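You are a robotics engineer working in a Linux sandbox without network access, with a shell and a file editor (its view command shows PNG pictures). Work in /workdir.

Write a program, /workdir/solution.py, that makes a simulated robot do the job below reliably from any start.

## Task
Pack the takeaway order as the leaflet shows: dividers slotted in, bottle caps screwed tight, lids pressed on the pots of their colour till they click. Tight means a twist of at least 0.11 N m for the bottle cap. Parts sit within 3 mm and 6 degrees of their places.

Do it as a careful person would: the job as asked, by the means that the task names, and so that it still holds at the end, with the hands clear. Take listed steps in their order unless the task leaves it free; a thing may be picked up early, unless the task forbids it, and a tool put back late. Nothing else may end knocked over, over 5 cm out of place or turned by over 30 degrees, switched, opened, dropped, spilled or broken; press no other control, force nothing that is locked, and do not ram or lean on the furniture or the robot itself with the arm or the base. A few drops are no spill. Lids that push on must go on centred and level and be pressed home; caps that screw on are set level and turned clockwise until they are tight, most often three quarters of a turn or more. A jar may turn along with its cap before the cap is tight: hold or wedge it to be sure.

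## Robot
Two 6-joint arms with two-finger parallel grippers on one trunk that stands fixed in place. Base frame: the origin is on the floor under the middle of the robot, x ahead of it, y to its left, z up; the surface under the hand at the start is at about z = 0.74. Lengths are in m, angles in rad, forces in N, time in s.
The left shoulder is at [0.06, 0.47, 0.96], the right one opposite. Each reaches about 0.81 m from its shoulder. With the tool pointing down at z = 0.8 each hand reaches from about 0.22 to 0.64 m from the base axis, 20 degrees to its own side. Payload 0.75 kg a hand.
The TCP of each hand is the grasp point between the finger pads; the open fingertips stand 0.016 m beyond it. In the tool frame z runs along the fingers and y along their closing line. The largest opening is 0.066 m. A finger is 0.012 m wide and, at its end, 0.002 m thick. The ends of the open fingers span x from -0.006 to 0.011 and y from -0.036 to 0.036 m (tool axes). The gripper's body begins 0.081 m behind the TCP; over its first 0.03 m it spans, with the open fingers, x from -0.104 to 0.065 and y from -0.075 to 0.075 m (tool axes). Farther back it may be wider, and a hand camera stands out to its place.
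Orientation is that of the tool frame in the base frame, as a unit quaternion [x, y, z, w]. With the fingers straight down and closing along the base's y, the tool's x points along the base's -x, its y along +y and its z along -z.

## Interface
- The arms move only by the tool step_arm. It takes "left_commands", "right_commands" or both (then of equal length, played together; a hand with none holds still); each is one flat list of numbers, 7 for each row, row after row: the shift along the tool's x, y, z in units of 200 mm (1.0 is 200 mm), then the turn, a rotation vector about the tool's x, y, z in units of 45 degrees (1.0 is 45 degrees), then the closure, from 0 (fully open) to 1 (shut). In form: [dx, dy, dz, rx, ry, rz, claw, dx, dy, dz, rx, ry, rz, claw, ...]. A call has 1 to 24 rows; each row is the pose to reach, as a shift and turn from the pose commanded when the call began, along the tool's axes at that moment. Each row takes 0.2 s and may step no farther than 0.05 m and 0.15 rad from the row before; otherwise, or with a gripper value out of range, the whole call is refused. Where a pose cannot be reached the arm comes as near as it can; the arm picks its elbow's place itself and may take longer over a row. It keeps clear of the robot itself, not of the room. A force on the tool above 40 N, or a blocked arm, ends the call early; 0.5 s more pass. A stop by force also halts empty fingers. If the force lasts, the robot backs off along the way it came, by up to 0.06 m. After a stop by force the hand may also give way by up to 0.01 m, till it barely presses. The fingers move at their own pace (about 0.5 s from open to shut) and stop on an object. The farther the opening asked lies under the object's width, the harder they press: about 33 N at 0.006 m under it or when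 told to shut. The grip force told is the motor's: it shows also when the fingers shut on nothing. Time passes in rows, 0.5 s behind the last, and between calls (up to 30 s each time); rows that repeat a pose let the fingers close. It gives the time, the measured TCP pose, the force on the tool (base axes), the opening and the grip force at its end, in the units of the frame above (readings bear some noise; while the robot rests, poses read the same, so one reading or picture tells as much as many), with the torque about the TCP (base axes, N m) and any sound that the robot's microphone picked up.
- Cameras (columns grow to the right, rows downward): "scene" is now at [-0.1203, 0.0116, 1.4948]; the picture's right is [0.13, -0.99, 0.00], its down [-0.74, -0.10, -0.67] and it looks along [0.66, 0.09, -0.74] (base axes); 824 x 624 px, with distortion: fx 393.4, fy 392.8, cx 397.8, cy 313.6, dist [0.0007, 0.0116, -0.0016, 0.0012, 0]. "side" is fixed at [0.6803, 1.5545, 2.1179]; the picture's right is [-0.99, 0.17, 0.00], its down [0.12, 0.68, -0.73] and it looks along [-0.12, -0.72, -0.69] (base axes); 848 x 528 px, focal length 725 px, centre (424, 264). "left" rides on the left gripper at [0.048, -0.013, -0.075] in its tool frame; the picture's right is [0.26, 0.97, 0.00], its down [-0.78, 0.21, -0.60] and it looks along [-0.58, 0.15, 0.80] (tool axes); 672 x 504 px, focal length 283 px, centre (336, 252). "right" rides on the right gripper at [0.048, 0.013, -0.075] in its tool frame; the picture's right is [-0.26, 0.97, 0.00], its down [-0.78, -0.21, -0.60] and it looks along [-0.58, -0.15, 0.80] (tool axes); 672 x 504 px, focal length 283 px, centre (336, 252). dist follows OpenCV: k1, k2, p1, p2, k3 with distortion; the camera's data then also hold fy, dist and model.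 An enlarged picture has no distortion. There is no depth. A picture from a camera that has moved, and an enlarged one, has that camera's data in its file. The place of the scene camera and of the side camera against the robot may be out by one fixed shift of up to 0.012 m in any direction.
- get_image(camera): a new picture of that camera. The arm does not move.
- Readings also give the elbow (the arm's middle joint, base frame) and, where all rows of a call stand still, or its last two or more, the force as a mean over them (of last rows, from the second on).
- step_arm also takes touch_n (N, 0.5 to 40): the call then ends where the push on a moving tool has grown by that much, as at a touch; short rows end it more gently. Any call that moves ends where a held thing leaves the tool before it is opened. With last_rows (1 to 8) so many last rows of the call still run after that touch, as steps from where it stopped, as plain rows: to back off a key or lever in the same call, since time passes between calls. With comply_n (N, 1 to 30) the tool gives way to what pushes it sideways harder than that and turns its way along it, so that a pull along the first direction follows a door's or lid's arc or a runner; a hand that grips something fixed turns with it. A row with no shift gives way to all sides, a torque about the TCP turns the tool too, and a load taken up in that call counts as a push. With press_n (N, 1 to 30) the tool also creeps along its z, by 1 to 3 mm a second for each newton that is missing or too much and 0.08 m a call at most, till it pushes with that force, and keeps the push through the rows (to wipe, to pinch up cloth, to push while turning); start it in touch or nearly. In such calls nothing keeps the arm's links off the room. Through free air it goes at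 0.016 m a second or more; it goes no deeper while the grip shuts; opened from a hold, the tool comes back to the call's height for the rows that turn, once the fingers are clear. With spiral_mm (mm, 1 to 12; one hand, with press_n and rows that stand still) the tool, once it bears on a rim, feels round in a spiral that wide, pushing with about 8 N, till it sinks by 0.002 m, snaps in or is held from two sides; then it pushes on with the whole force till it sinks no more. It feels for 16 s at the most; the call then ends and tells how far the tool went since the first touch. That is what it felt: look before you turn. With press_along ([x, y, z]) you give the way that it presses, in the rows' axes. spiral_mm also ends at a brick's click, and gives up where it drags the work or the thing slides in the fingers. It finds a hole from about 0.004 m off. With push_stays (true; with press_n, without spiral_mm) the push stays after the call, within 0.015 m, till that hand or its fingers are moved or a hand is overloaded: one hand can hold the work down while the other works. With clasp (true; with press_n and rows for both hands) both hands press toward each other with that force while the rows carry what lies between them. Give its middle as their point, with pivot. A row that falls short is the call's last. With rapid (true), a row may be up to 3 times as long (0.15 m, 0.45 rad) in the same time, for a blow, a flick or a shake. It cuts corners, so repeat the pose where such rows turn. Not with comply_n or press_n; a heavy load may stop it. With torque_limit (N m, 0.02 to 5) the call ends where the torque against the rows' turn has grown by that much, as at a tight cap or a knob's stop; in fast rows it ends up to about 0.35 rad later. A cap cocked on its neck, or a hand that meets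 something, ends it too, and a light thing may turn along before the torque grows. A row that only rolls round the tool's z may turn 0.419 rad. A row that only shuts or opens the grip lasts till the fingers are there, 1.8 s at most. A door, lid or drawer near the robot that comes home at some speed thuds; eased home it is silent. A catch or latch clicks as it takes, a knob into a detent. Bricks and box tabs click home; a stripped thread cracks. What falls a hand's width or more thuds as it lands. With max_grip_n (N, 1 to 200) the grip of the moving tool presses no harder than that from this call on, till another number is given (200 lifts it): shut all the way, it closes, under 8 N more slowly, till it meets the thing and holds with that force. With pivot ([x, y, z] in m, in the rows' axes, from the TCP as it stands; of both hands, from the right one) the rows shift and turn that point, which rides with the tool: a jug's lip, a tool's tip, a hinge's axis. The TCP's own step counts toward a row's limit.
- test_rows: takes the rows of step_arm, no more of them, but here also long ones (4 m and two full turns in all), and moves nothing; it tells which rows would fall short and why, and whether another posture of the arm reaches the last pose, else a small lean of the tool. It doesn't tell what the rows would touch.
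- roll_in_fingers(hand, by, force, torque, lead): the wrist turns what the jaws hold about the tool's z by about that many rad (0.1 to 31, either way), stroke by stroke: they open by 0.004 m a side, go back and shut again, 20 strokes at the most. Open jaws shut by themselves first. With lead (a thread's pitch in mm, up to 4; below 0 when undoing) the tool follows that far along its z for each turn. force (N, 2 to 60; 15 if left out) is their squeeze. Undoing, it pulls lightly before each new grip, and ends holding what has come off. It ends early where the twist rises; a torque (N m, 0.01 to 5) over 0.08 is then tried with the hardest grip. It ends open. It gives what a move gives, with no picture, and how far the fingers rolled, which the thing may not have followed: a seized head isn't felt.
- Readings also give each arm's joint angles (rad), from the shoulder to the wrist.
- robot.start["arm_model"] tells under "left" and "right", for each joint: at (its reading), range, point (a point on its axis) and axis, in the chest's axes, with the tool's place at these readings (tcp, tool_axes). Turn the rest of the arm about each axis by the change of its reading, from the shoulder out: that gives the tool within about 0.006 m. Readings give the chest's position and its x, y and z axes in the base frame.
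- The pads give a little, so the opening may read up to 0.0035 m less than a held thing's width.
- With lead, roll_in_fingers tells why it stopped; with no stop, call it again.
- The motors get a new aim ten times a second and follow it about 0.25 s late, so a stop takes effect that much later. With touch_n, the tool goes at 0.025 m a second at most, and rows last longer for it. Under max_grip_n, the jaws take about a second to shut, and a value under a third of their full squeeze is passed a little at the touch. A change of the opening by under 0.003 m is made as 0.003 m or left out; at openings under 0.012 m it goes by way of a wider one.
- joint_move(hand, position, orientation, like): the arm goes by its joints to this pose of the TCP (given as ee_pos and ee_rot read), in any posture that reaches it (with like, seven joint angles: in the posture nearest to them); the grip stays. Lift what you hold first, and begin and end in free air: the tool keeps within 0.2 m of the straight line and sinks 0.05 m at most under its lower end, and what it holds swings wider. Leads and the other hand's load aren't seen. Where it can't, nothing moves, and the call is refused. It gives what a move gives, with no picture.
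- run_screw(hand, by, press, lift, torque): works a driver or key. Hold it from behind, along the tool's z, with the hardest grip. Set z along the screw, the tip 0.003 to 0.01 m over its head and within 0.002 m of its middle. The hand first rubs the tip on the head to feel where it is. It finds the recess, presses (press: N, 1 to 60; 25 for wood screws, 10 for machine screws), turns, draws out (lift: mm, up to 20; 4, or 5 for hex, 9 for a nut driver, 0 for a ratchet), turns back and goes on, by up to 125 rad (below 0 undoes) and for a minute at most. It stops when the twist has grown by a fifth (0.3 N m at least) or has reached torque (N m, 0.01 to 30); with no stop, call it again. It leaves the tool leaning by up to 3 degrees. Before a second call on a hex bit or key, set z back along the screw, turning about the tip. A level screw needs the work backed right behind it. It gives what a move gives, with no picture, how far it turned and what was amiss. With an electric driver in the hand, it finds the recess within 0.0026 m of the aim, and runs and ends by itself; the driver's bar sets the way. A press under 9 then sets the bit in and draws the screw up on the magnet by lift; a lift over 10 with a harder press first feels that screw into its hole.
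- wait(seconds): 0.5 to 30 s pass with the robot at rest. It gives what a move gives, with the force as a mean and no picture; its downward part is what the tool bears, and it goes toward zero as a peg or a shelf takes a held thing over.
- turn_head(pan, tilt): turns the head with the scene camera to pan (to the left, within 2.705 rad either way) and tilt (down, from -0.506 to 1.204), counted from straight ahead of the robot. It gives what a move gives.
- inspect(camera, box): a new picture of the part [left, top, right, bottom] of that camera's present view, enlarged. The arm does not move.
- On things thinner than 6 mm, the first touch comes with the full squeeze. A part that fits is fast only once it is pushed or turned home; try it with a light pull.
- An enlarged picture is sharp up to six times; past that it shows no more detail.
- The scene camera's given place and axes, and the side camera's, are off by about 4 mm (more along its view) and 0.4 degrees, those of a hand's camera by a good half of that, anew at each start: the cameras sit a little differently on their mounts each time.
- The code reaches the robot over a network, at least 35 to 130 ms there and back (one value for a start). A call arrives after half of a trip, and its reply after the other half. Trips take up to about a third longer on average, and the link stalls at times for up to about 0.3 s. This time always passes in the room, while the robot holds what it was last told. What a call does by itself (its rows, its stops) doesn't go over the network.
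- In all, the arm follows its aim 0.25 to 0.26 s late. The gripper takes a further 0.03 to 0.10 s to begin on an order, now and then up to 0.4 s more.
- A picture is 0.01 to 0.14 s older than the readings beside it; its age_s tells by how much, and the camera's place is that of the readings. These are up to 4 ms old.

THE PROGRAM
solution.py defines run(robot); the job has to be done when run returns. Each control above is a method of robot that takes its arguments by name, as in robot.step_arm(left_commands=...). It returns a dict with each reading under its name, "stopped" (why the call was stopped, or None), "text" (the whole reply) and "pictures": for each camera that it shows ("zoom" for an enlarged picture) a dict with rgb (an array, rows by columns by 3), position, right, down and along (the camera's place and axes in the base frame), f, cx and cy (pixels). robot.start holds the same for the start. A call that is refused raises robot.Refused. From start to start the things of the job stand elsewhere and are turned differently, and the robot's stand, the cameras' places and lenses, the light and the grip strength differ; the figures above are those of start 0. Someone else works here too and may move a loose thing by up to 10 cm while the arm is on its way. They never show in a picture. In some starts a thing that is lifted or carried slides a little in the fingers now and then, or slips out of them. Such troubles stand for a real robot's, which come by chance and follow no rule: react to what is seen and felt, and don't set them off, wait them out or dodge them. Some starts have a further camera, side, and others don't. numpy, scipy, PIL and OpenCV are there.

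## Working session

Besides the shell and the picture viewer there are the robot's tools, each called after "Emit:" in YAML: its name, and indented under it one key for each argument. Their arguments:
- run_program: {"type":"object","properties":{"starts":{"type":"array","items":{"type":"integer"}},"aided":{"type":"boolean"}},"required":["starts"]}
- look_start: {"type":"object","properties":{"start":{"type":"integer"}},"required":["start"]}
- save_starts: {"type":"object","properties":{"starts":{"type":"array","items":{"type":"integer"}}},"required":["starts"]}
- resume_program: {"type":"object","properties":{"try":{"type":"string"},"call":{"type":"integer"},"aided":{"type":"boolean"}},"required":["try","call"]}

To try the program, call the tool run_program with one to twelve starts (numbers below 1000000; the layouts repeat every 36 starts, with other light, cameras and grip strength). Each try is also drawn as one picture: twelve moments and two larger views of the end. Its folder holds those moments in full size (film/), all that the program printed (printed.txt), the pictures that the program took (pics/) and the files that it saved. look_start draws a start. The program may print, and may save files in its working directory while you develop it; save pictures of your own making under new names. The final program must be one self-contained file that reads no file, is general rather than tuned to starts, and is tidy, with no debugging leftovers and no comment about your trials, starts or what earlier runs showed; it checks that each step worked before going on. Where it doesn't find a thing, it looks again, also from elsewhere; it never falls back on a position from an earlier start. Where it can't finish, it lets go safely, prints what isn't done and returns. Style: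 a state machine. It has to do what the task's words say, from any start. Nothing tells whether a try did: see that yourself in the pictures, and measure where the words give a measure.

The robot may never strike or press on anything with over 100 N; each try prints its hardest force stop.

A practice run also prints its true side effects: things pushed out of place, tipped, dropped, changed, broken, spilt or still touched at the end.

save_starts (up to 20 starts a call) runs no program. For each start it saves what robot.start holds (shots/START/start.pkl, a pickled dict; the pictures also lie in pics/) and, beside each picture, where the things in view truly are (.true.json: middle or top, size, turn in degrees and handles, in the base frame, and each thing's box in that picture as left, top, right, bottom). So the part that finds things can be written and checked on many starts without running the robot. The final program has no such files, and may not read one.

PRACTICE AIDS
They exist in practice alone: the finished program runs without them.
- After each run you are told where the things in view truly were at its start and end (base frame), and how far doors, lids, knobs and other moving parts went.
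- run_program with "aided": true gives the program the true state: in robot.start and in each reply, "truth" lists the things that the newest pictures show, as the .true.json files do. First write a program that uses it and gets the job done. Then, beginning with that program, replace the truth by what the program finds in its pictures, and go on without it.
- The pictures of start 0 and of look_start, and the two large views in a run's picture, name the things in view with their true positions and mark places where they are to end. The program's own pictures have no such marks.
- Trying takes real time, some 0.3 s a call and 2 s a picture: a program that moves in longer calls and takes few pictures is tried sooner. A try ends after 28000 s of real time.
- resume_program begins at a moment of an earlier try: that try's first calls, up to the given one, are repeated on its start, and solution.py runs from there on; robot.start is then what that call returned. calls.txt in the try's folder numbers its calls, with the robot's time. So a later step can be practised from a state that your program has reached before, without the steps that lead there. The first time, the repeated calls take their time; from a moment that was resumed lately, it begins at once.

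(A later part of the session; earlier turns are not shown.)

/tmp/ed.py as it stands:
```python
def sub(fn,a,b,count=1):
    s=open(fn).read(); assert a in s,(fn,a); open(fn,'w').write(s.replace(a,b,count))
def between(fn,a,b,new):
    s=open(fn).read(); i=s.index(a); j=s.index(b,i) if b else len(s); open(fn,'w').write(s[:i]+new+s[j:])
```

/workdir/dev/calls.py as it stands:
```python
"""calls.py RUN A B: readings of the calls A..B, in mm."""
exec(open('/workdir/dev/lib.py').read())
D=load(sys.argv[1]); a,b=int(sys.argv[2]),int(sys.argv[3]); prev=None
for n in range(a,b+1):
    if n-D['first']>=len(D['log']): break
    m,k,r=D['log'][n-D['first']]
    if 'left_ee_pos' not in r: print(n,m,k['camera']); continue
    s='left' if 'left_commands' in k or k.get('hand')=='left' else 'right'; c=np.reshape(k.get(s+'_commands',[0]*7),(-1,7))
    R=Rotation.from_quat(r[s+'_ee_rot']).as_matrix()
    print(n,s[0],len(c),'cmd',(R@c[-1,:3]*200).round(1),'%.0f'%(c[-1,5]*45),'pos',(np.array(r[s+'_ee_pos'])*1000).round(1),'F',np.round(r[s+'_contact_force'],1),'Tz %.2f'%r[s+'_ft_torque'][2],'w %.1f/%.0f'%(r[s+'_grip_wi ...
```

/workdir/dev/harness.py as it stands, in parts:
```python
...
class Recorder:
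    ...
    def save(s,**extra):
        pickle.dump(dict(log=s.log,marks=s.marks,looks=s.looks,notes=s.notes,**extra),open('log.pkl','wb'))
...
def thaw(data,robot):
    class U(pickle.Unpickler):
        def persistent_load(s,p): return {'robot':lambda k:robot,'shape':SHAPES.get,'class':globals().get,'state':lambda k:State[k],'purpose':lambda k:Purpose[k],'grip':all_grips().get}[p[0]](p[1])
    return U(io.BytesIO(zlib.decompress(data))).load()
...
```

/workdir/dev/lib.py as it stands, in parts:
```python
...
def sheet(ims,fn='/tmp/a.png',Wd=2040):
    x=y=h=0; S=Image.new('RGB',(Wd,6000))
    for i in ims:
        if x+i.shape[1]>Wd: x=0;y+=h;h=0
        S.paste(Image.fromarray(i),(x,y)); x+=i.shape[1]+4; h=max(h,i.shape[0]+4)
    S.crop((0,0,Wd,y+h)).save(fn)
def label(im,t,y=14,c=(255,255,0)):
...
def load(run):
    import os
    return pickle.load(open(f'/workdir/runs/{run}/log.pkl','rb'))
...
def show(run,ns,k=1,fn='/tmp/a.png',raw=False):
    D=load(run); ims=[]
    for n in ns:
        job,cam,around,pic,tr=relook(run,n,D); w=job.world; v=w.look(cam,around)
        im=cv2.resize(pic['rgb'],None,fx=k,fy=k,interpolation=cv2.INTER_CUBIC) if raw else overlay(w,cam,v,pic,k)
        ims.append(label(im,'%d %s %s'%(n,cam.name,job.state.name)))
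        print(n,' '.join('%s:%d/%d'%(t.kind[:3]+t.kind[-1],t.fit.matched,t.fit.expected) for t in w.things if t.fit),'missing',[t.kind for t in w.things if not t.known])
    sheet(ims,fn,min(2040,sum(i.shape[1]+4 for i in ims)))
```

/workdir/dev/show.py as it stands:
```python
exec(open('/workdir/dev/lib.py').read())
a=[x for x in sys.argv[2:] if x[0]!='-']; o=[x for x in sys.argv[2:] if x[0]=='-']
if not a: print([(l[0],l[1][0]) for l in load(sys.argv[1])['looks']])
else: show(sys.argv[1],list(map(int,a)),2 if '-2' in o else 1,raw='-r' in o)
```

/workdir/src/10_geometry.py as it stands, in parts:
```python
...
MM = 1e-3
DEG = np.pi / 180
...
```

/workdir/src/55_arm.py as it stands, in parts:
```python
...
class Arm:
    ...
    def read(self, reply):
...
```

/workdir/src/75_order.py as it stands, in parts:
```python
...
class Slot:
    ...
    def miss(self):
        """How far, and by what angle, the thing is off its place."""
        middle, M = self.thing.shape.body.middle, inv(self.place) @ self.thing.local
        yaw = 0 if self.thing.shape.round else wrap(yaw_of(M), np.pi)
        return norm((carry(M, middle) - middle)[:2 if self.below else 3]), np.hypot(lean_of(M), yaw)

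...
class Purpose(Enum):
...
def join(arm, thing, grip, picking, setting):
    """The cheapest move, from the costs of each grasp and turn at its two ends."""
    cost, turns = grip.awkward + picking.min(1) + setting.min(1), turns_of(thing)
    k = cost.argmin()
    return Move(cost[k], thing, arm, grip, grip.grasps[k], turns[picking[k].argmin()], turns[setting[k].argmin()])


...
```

View /tmp/a.png

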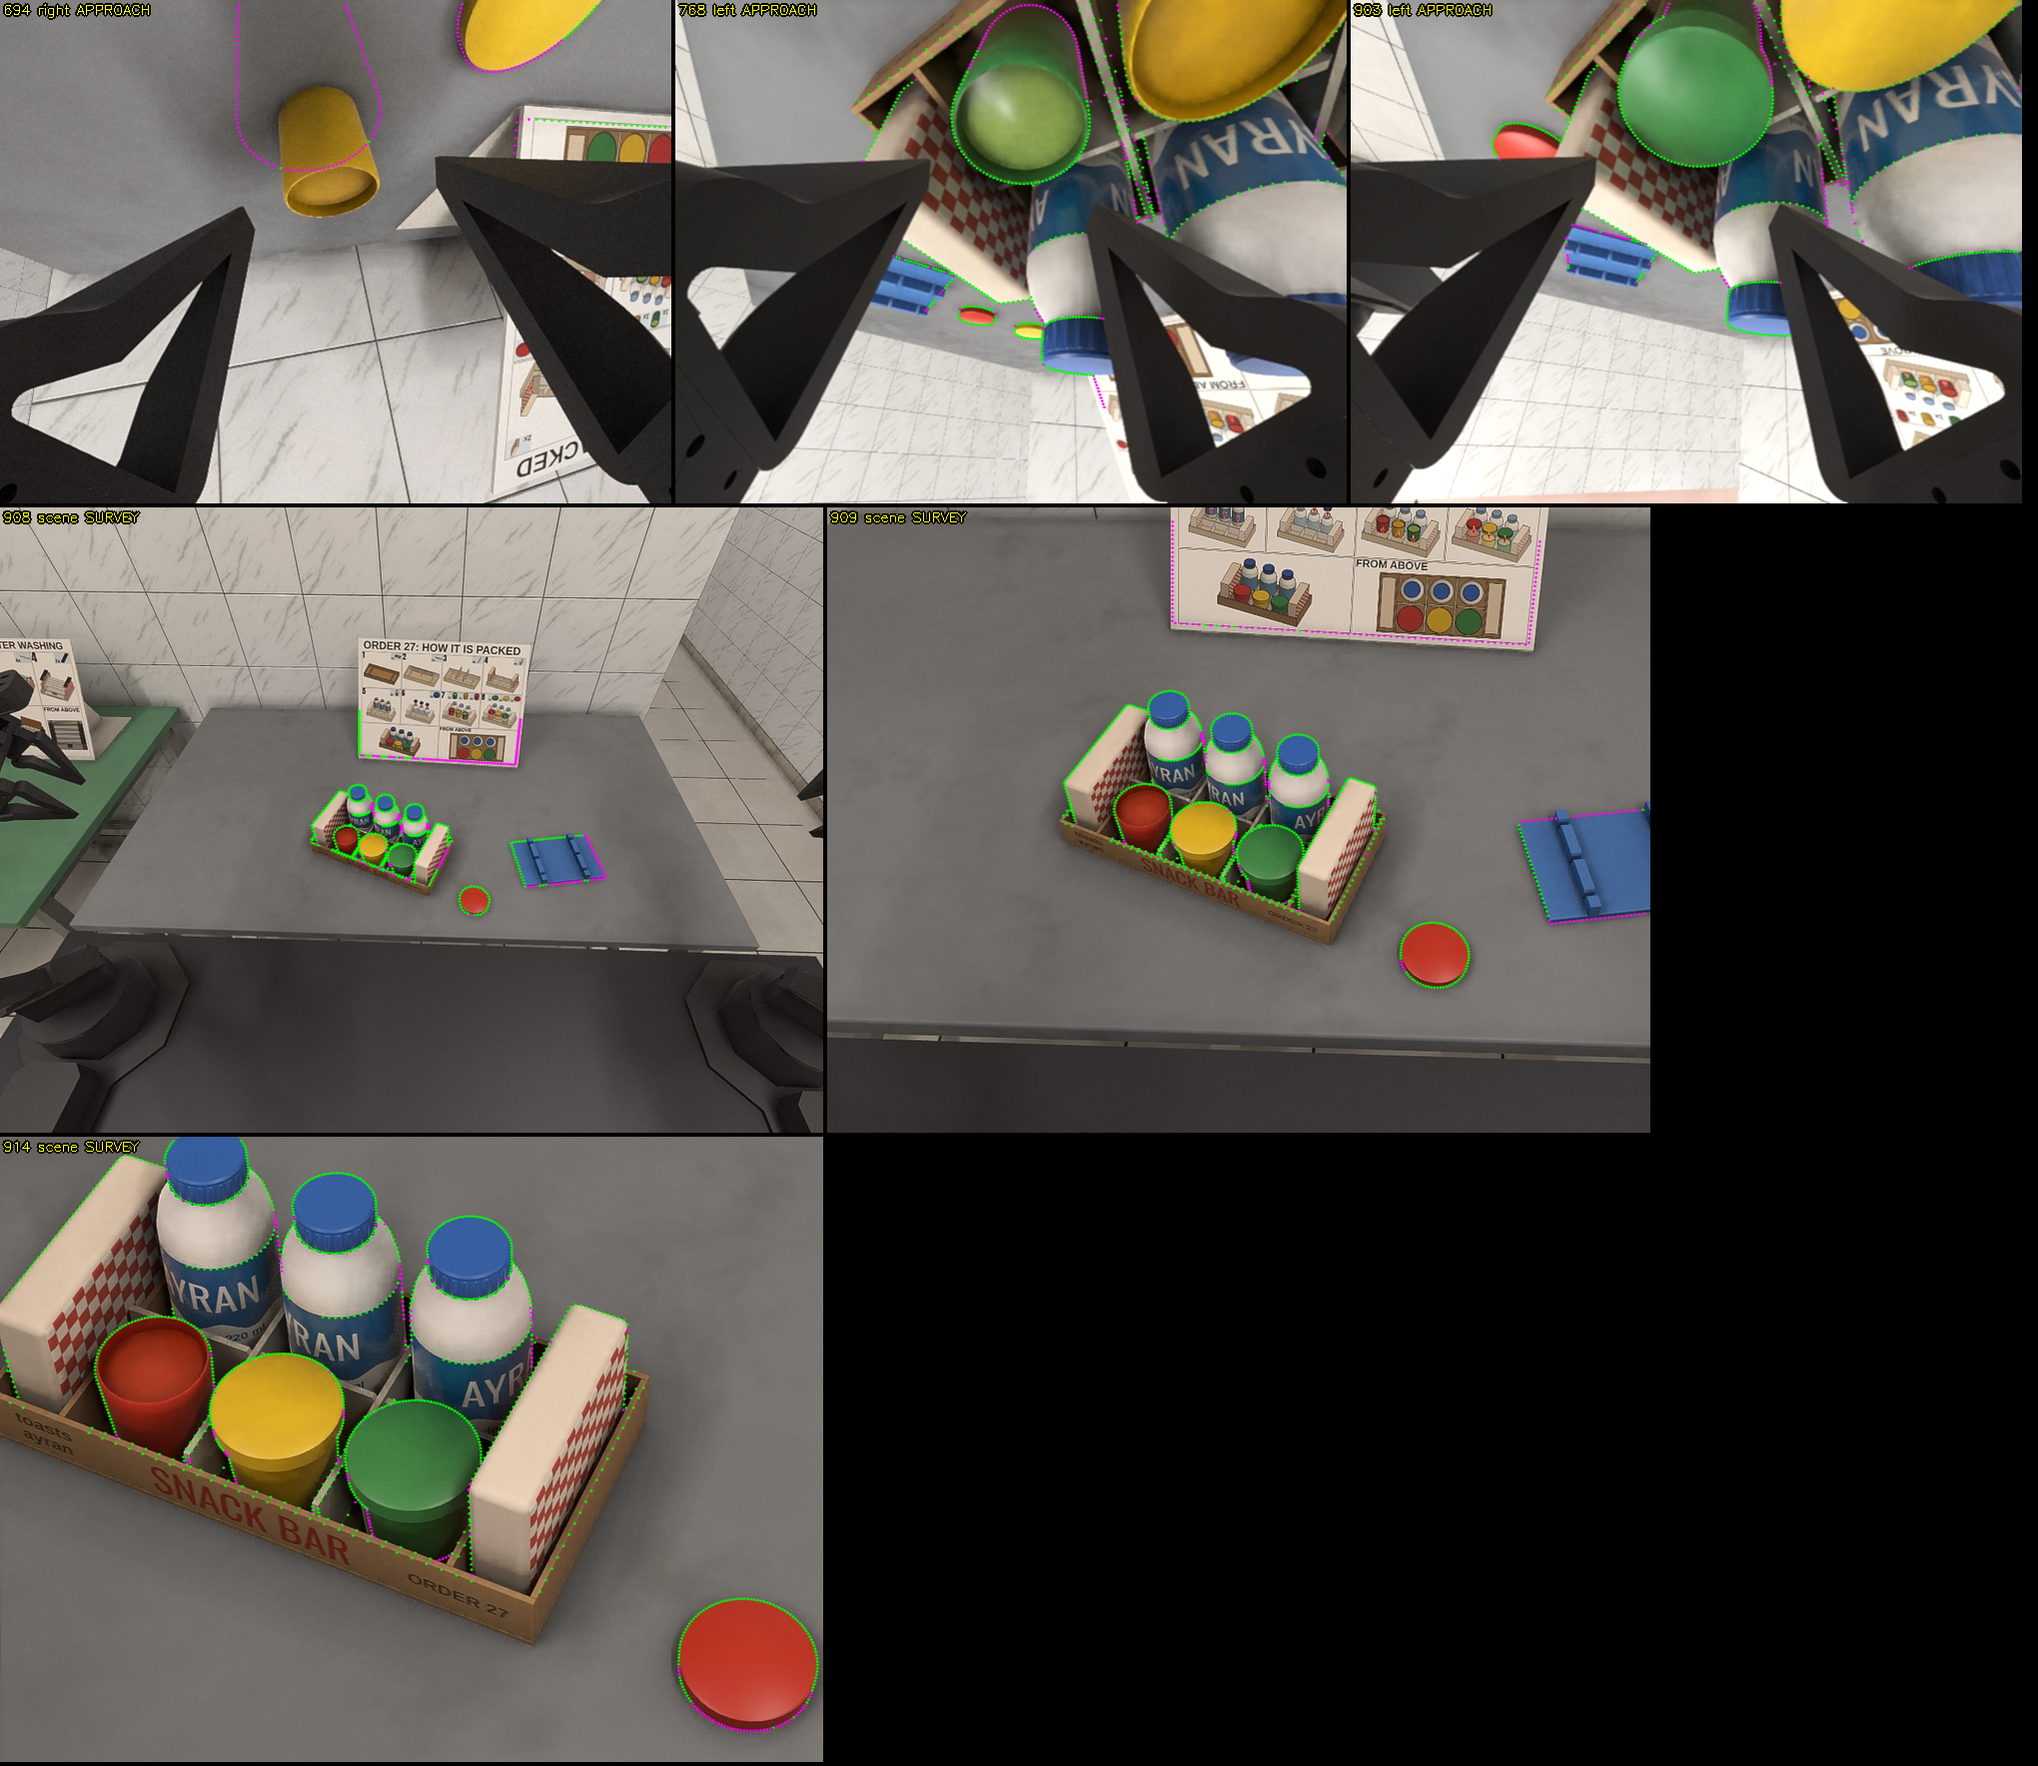

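```bash
cd /workdir && grep -n -B5 -A3 TROUBLE runs/021_start9/notes.txt | grep -v -E "RECOVER|ARRANGE"| cut -c1-110 | head -70; grep -n -B3 -A3 TROUBLE runs/021_start13/notes.txt | cut -c1-110; python3 - <<'E'
exec(open('/workdir/dev/lib.py').read())
D=load('021_start1')
for n,name,*_,data in D['looks']:
    if 914<=n<=943:
        j=thaw(data,None); print(n,name,[t.kind for t in j.world.things if not t.found],end=' | ')
E
```

```text
9-  33   54.8 CHECK long divider err [ 0.  -0.   0.1  0.1  0.1  0.2] fit 69/73
10-  33   54.8 CHOOSE short divider BRING left span 0 cost 1.0 lean 8 off -22 
11-  36   61.6 APPROACH short divider  fit 102/114
12-  42   67.2 GRIP short divider open 2.2 inhand [-1.2 -0.4 -0.9 -0.8  0.2 -0.2] fit 45/54
13-  49   75.2 CARRY short divider err [ 1.1 -0.4 46.  -0.1  0.2  0.3] fit 43/53
14:  57   81.9 TROUBLE
15-  57   81.9 SET short divider err [ -91.6 -112.5   23.5   -7.5    1.9  146.9] fit 42/53
17-  65   93.7 SURVEY short divider  fit 66/103
--
188- 775 1068.8 APPROACH red lid  fit 91/106
189- 783 1077.3 PRESS red lid err [-4.  -2.3 -0.1 -0.5  0.5 -7.5] fit 91/106
190- 785 1079.3 RELEASE red lid  fit 91/106
191- 786 1079.3 CHECK red lid err [-4.  -2.3 -0.8 -0.3 -0.  -7.5] fit 89/102
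192- 786 1079.3 CHOOSE red pot NUDGE left span 0 cost 2.4 lean 29 off 0 
193: 791 1085.1 TROUBLE
194- 791 1085.1 APPROACH red pot  fit 23/54
196- 804 1092.7 SURVEY red pot 
198- 804 1092.7 CHOOSE red pot NUDGE left span 0 cost 4.0 lean 29 off 0 
199: 808 1102.9 TROUBLE
200- 808 1102.9 APPROACH red pot  fit 29/56
202- 821 1110.9 SURVEY red pot 
204- 821 1110.9 CHOOSE red pot NUDGE left span 0 cost 4.2 lean 29 off 0 
205: 825 1120.8 TROUBLE
206- 825 1120.8 APPROACH red pot  fit 25/48
208- 838 1129.1 SURVEY red pot 
210- 838 1129.1 CHOOSE red pot NUDGE left span 0 cost 3.9 lean 29 off 0 
211: 842 1139.3 TROUBLE
212- 842 1139.3 APPROACH red pot  fit 20/48
214- 855 1147.7 SURVEY red pot 
--
216- 855 1147.7 CHOOSE red pot NUDGE left span 0 cost 7.8 lean 29 off 0 
217- 861 1165.4 APPROACH red pot  fit 22/27
218- 867 1170.8 GRIP red pot open 57.7 inhand [ 4.6 -0.4 13.1  1.  -0.1  0.1] fit 64/67
219- 874 1178.2 SET red pot err [-0.6 -0.7  0.   0.2  0.2  0.5] fit 64/67
220- 876 1180.4 RELEASE red pot  fit 64/67
221: 877 1180.4 TROUBLE
222- 877 1180.4 CHECK red pot err [-3.9  0.1  0.7 -0.1 -0.2  0.1] fit 24/57
224- 892 1196.9 SURVEY red pot 
226- 892 1196.9 CHOOSE red pot NUDGE left span 0 cost 4.6 lean 36 off 0 
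227: 896 1206.8 TROUBLE
228- 896 1206.8 APPROACH red pot  fit 17/32
230- 909 1214.8 SURVEY red pot 
232- 909 1214.8 CHOOSE red pot NUDGE left span 0 cost 5.5 lean 29 off 0 
233- 913 1224.6 APPROACH red pot  fit 18/32
234: 915 1226.2 TROUBLE
235- 915 1226.2 GRIP red pot open 64.0 inhand [ 57.7 -30.3  92.8 -48.2 143.9 -12.3] fit 12/30
237- 928 1234.8 SURVEY red pot 
--
239- 928 1234.8 CHOOSE red pot NUDGE left span 0 cost 4.8 lean 29 off 0 
240- 934 1252.9 APPROACH red pot  fit 22/26
241- 939 1257.7 GRIP red pot open 57.3 inhand [ 1.9 -0.5 12.7  1.   1.5 -0. ] fit 66/66
242- 956 1273.0 SET red pot err [-1.7  1.3  0.1  0.  -0.1 -0.3] fit 66/66
243- 958 1275.4 RELEASE red pot  fit 66/66
244: 959 1275.4 TROUBLE
245- 959 1275.4 CHECK red pot err [-8.4  0.8  0.8  0.  -0.9 -0. ] fit 23/65
144- 639  882.4 RELEASE red pot  fit 110/130
145- 640  882.4 CHECK red pot err [ 0.5 -0.6  0.1 -0.2 -0.9  0.1] fit 58/72
146- 640  882.4 CHOOSE green pot BRING right span 0 cost 8.1 lean 0 off 0 RELAY
147: 643  890.4 TROUBLE
148- 643  890.4 APPROACH green pot 
149- 645  892.5 RECOVER green pot 
150- 652  897.7 SURVEY green pot  fit 43/43
914 scene [] | 915 left [] | 916 right [] | 918 left ['carrier', 'green pot'] | 919 scene ['carrier', 'green pot'] | 921 left ['carrier', 'green pot'] | 922 scene ['carrier', 'green pot'] | 924 left ['carrier', 'green pot'] | 925 scene ['carrier'] | 927 left ['carrier'] | 928 scene ['carrier'] | 931 right ['carrier'] | 932 scene ['carrier'] | 934 right ['carrier'] | 935 scene ['carrier'] | 937 right ['carrier'] | 938 scene ['carrier'] | 940 right ['carrier'] | 941 scene ['carrier'] | 943 scene ['carrier'] | 
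```

```bash
cd /workdir && python3 dev/show.py 021_start9 51 52 57 786 791 861 867 877 959 | cut -c1-200; python3 dev/calls.py 021_start9 49 57 | cut -c1-150;  python3 dev/calls.py 021_start9 775 786 | cut -c1-150
```

```text
49 get_image left
50 l 1 cmd [ 0.3  1.1 -0.1] 0 pos [488.2 278.6 827.5] F [-2.9  0.5  2. ] Tz 0.11 w 2.2/33   
51 l 5 cmd [  0.3  -0.1 -14.6] -0 pos [488.1 279.8 814.4] F [ 0.8 -0.1  4.3] Tz -0.08 w 2.2/34   
52 l 1 cmd [-0.4 -2.1 -7.1] 0 pos [489.2 278.1 810.2] F [-3.2  0.6  9.8] Tz -0.08 w 2.2/33   
53 l 5 cmd [  0.9   2.1 -13.2] -0 pos [491.  276.7 801.3] F [-0.7 -0.9 12.5] Tz -0.03 w 2.2/33   
54 l 1 cmd [ 5.9 -0.8 27.8] 0 pos [488.  280.2 806.6] F [ 3.  -1.7 -7.3] Tz 0.12 w 2.2/33   
55 inspect scene
56 inspect right
57 get_image left
775 get_image left
776 l 5 cmd [ -1.5   1.1 -31.3] -1 pos [525.4 296.4 820.1] F [ 2.7 -0.4  4.3] Tz -0.05 w 0.0/17   
777 l 2 cmd [ 0.7  1.6 -6.4] -0 pos [525.9 296.8 814.9] F [ 0.3 -0.1  6.1] Tz -0.06 w 0.0/17   
778 l 1 cmd [-3.7 -1.3 -5.4] 0 pos [526.1 296.8 814.7] F [-9.1  3.6 10.4] Tz -0.04 w 0.0/17   
779 l 1 cmd [-1.6  0.6 -3.4] 0 pos [526.1 296.8 814.7] F [-0.2  1.3 13.4] Tz 0.00 w 0.0/17   
780 l 1 cmd [-1.6  0.5 -3.2] 0 pos [526.3 296.7 814.5] F [-1.2  0.1 17.9] Tz -0.05 w 0.0/18   
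781 l 1 cmd [-1.7  0.6 -3.4] 0 pos [526.7 296.6 814.4] F [ 4.3 -2.1 20.9] Tz 0.09 w 0.0/18   
782 l 1 cmd [-1.9  0.7 -3.3] 0 pos [526.1 296.6 813.4] F [-3.3  1.6 22.6] Tz 0.09 w 0.0/17   {'heard': 'snap'}
783 l 4 cmd [12.4 -3.8 27.1] -0 pos [526.2 296.2 813.5] F [-3.   1.6 -0.1] Tz -0.03 w 0.0/18   
784 l 1 cmd [-0. -0.  0.] 0 pos [526.2 296.1 813.6] F [-2.9  1.2 -1.2] Tz 0.00 w 0.0/17   
785 l 3 cmd [ 2.6 -0.9 43.5] 0 pos [526.8 295.4 845.2] F [ 1.2 -0.6 -6.5] Tz -0.03 w 0.0/18   
786 get_image leftTraceback (most recent call last):
  File "/workdir/dev/show.py", line 4, in <module>
    else: show(sys.argv[1],list(map(int,a)),2 if '-2' in o else 1,raw='-r' in o)
          ~~~~^^^^^^^^^^^^^^^^^^^^^^^^^^^^^^^^^^^^^^^^^^^^^^^^^^^^^^^^^^^^^^^^^^
  File "<string>", line 83, in show
  File "<string>", line 76, in relook
IndexError: list index out of range
```

View /tmp/a.png

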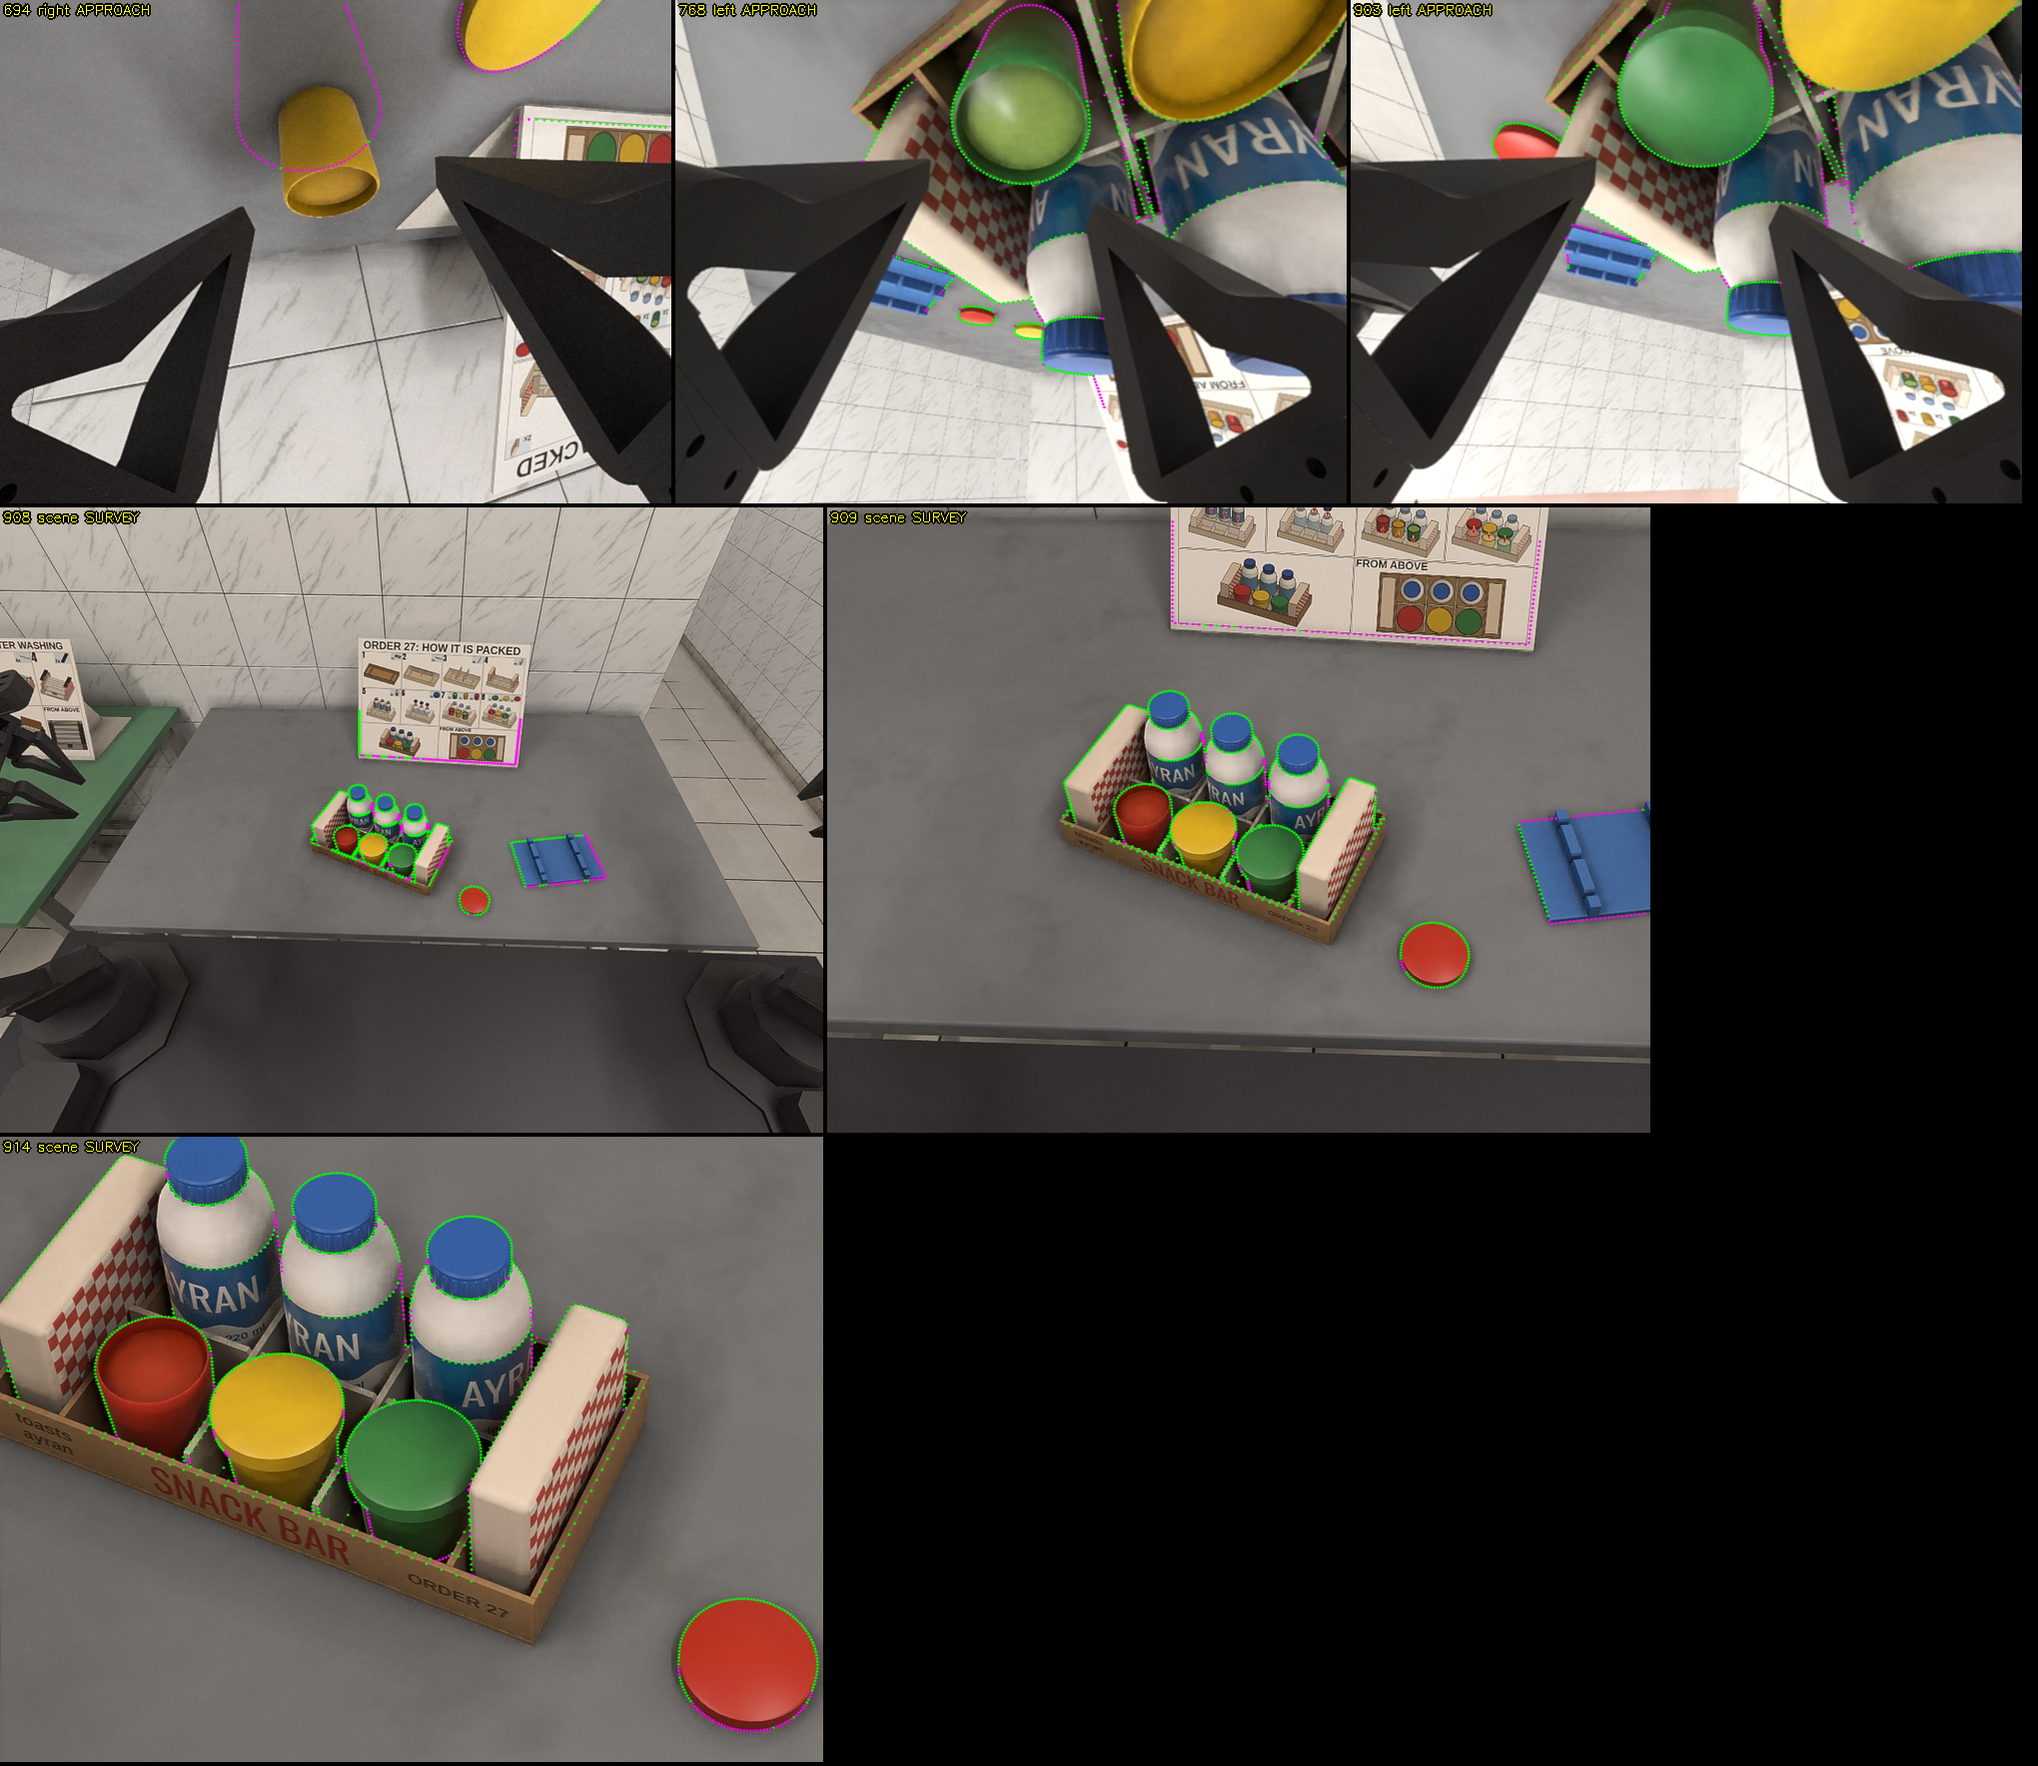

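```bash
cd /workdir && python3 - <<'E'
exec(open('/tmp/ed.py').read())
sub('dev/lib.py',"    S.crop((0,0,Wd,y+h)).save(fn)","    S=S.crop((0,0,Wd,y+h)); S.thumbnail((1500,1300),Image.LANCZOS); S.save(fn)")
sub('dev/lib.py',"D=load(run); ims=[]\n    for n in ns:","D=load(run); ims=[]\n    for n in [n for n in ns if any(l[0]==n for l in D['looks'])]:")
E
rm /tmp/a.png; python3 dev/show.py 021_start9 55 56 57 786 791 867 877 959 | cut -c1-200;  python3 dev/calls.py 021_start9 861 877 | cut -c1-150
```

```text
55 carr:113/233 lonr:101/114 shor:80/83 bote:189/205 bote:72/78 redd:26/28 gred:94/101 toat:28/28 capp:34/34 missing []
56 carr:38/245 lonr:15/137 shor:67/74 bote:27/28 bote:21/22 bote:47/51 redd:60/61 gred:101/103 toat:22/33 capp:32/32 capp:14/15 missing ['carrier', 'long divider']
57 shor:42/53 missing ['carrier', 'long divider']
786 carr:28/28 lonr:18/23 shor:82/89 bote:31/37 bote:48/69 yelt:47/49 redd:89/102 capp:21/27 capp:14/28 missing []
791 carr:22/24 shor:30/32 bote:20/27 bote:12/20 redt:23/54 yelt:18/18 redd:97/101 missing []
867 carr:56/64 shor:22/33 bote:18/28 bote:37/72 redt:64/67 yelt:62/67 gret:11/20 redd:20/130 gred:16/17 toat:24/31 capp:8/29 missing []
877 carr:54/64 lonr:13/25 shor:26/31 shor:14/17 bote:21/33 bote:43/76 redt:24/57 yelt:86/94 gret:30/46 redd:127/130 gred:18/19 toat:24/28 capp:14/34 missing []
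959 carr:59/71 lonr:19/32 shor:9/27 shor:12/19 bote:23/39 bote:52/80 redt:23/65 yelt:86/105 gret:42/60 redd:105/105 gred:20/20 toat:34/40 capp:50/77 missing []
861 get_image left
862 l 2 cmd [  0.3  -1.8 -17.9] 0 pos [518.5 297.3 815.7] F [2.1 0.  4.6] Tz -0.13 w 63.6/0   
863 get_image left
864 l 1 cmd [0.7 0.6 0.1] 0 pos [518.4 298.2 815.2] F [-1.1  1.3  4.4] Tz 0.02 w 63.6/0   
865 l 2 cmd [  0.2  -1.  -12.2] -0 pos [518.9 297.6 802.9] F [ 1.5 -1.1  4.5] Tz -0.16 w 63.6/0   
866 l 1 cmd [-0.  0.  0.] 0 pos [519.1 297.5 802.7] F [ 1.9 -0.7  4.4] Tz -0.16 w 57.7/10  {'max_grip_n': 12} 
867 get_image left
868 l 1 cmd [ -2.1  -1.9 -12.5] 1 pos [522.2 295.1 799.3] F [ 0.7  1.1 11.6] Tz -0.11 w 58.1/11   
869 l 1 cmd [-2.8  0.5 -3.7] -0 pos [522.2 295.5 798.4] F [-1.9  1.  12.5] Tz -0.04 w 57.7/10   
870 l 1 cmd [-0.8  2.2 -2.7] -0 pos [520.8 296.3 794.3] F [0.6 0.7 9. ] Tz 0.01 w 57.7/10   
871 l 1 cmd [-1.   0.2 -1.2] -0 pos [520.5 296.7 793.9] F [ 3.6 -0.2 10.1] Tz -0.06 w 57.3/10   
872 l 1 cmd [ 0.1  0.2 -0.7] -0 pos [520.5 296.6 793.6] F [ 6.  -0.7 11.6] Tz -0.18 w 57.3/10   
873 l 1 cmd [-2.1 -0.1 -1.4] -0 pos [519.  297.2 792. ] F [0.5 0.5 8. ] Tz 0.08 w 57.7/11   
874 l 1 cmd [ 0.2 -2.1 -4.3] 0 pos [519.1 297.  787.8] F [ 1.7 -0.2 11.6] Tz -0.08 w 57.0/10   
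875 l 1 cmd [-0.  0. -0.] -0 pos [518.4 300.4 784.6] F [-0.5  1.3  7.7] Tz 0.16 w 64.4/1   
876 l 3 cmd [ 7.8 -1.3 46.1] 0 pos [512.1 296.4 808.4] F [-0.2  0.  -7.9] Tz 0.15 w 64.0/0   
877 get_image left
```

View /tmp/a.png

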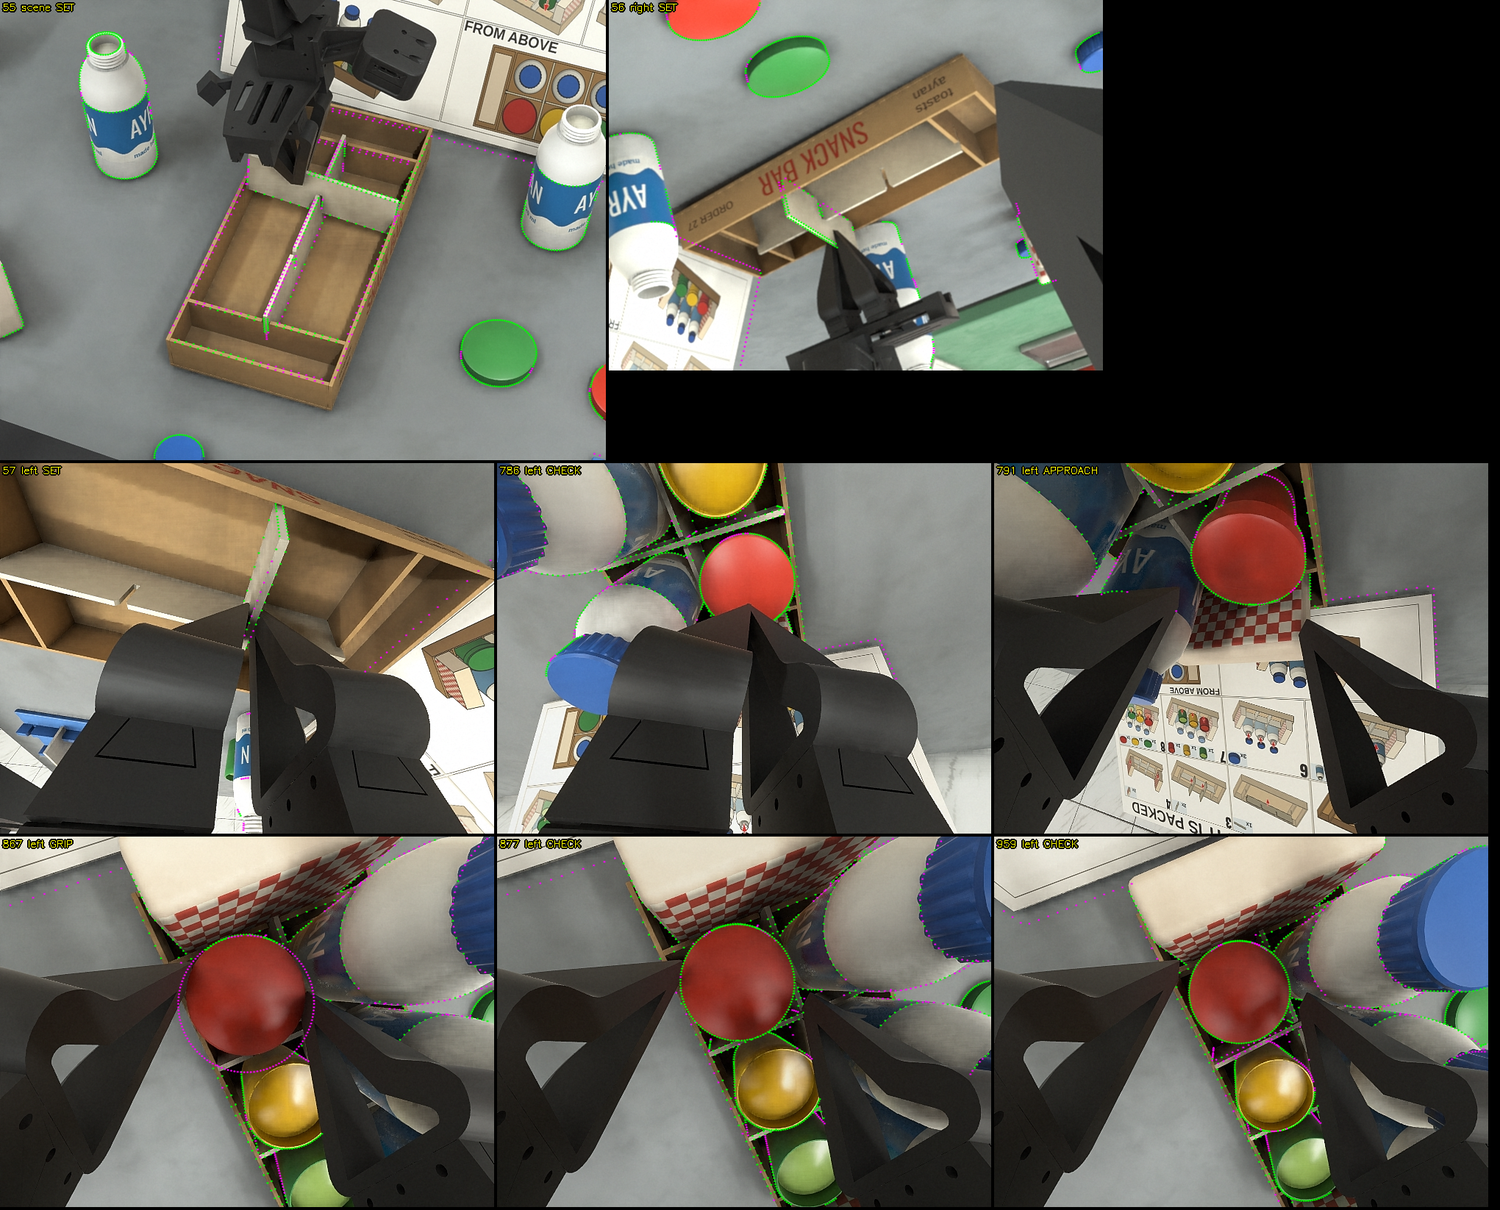

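```bash
cd /workdir && cat > dev/stats.py <<'E'
"""stats.py RUN...: per state visit, for SET / SCREW / PRESS."""
exec(open('/workdir/dev/lib.py').read())
for run in [a for a in sys.argv[1:] if a[0]!='-']:
    D=load(run); M=D['marks']; out={}
    for (n,st,data),(n2,_,d2) in zip(M,M[1:]):
        if st not in('SET','SCREW','PRESS','CHECK'): continue
        L=D['log'][n+1-D['first']:n2+1-D['first']]; j=thaw(d2,None); m=j.move; s=m.arm.name
        steps=[r for k,_,r in L if k=='step_arm']; pics=sum(k=='get_image' for k,_,r in L); F=max([r[s+'_contact_force'][2] for r in steps],default=0)
        k=m.thing.kind.split()[-1]; k=m.thing.kind[0]+'div' if k=='divider' else k
        if st=='SET': out.setdefault(k,[]).append('%s%d%s/%.0f'%('n' if m.purpose is Purpose.NUDGE else '' if m.slot else 'r',len(steps),'*'*pics,F))
        if st=='SCREW': out.setdefault('screw',[]).append('%s%.0f:%s%s'%(s[0],m.slot.turned/DEG,''.join('x' if r['stopped'] else '.' for k,kw,r in L if 'torque_limit' in kw),'!' if m.slot.fast else ''))
        if st=='PRESS': out.setdefault('press',[]).append('%d/%.0f'%(len(steps),F))
        if st=='CHECK' and m.slot and not m.slot.below and 'div' not in k: out[k][-1]+='>%.1f'%(m.slot.miss[0]/MM) if m.slot.thing else ''
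    print(run)
    for k,v in out.items(): print('  ',k,' '.join(v))
E
python3 dev/stats.py 021_start0 021_start1 021_start7 021_start9 021_start13
```

```text
021_start0
   ldiv 5/5
   sdiv 7/5 7/7
   toast 14/3>2.5 n4/3>0.5 13/4>2.3 n2/4>0.8
   bottle 6/2>0.8 9/4>0.3 5/3>0.8 n6/2>1.9 n7/2>0.4 n18/5>2.3
   cap 3/10 3/7 3/7
   screw r120:.. r239:.. l359:.. l477:.. l596:.. r600:xxx! l179:... l476:..... l561:xxx! l319:...... l623:...x.x l673:xx!
   pot 4/7>0.3 20/6>0.2 5/5>0.2
   lid 3/6 7/7 2/5
   press 9/28 7/18 9/23
021_start1
   ldiv 7/6
   sdiv 9*/25 13/9 9/10
   toast 20/4>0.9 6/4>1.2
   bottle 4/5>0.3 5/3>0.5 18/7>1.6 n9/5>1.5
   cap 4/4 2/5 8/4
   screw l298:..... l611:....x. l621:xxx! l296:..... l609:....xx. l648:xxx! l298:..... l556:....xxx!
   pot r2/3 r2/4 3/6>1.1 15/6>2.0 4/4>0.4
   lid r2/6 8/6 1/5
   press 9/22 9/22
021_start7
   ldiv 8/6
   sdiv 6/5 9/7
   toast r3/1 4/4>1.0 4/5>1.1
   bottle 14/3>0.9 10/3>1.5 4/4>0.8 n11/6>2.0 n7/2>0.9 n9/2>2.1 n4/2>1.1
   cap 5/11 10/8 3/9
   screw r120:.. r240:.. r359:.. r479:.. r605:.x. r733:.xx. r850:.. r971:x.xx. r985:xxx! l119:.. l238:.. l380:... l499:.. l609:xxx! l297:..... l606:....x. l634:xxx!
   pot 4/4>1.7 8/4>1.2 4/4>0.3
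   lid 2/5 7/4 4/3
   press 7/20 8/22 12/23
021_start9
   ldiv 5/7
   sdiv 5*/12 6/6 15/6
   toast 8/4>0.5 10/7>2.0 n2/4>0.8
   bottle 5/6>0.4 9/4>1.0 11/6>0.4
   cap 4/7 3/5 6/6
   screw l322:...... l634:...xx. l692:xxx! l298:..... l611:....xx. l643:xxx! l298:..... l609:....xx. l626:xxx!
   pot r2/4 r2/3 4/4>1.2 4/7>0.7 3/4>0.2 n7/12>4.1 n17/15>8.9
   lid r2/4 4/4
   press 8/23
021_start13
   ldiv 11/5
   sdiv 10/7 6/5
   toast 13/4>0.7 9/6>1.0
   bottle 8/4>0.3 8/6>0.9 4/3>0.2
   cap 4/7 3/7 3/11
   screw l119:.. l238:.. l357:.. l477:.. l592:.xxx! l297:..... l609:....xx. l645:xxx! l319:...... l639:...xx.. l696:xxx!
   pot 10/7>0.5 r2/5 5/4>0.7 7/5>0.7
   lid 4/6 2/4 2/5
   press 7/21 9/24 9/24
```

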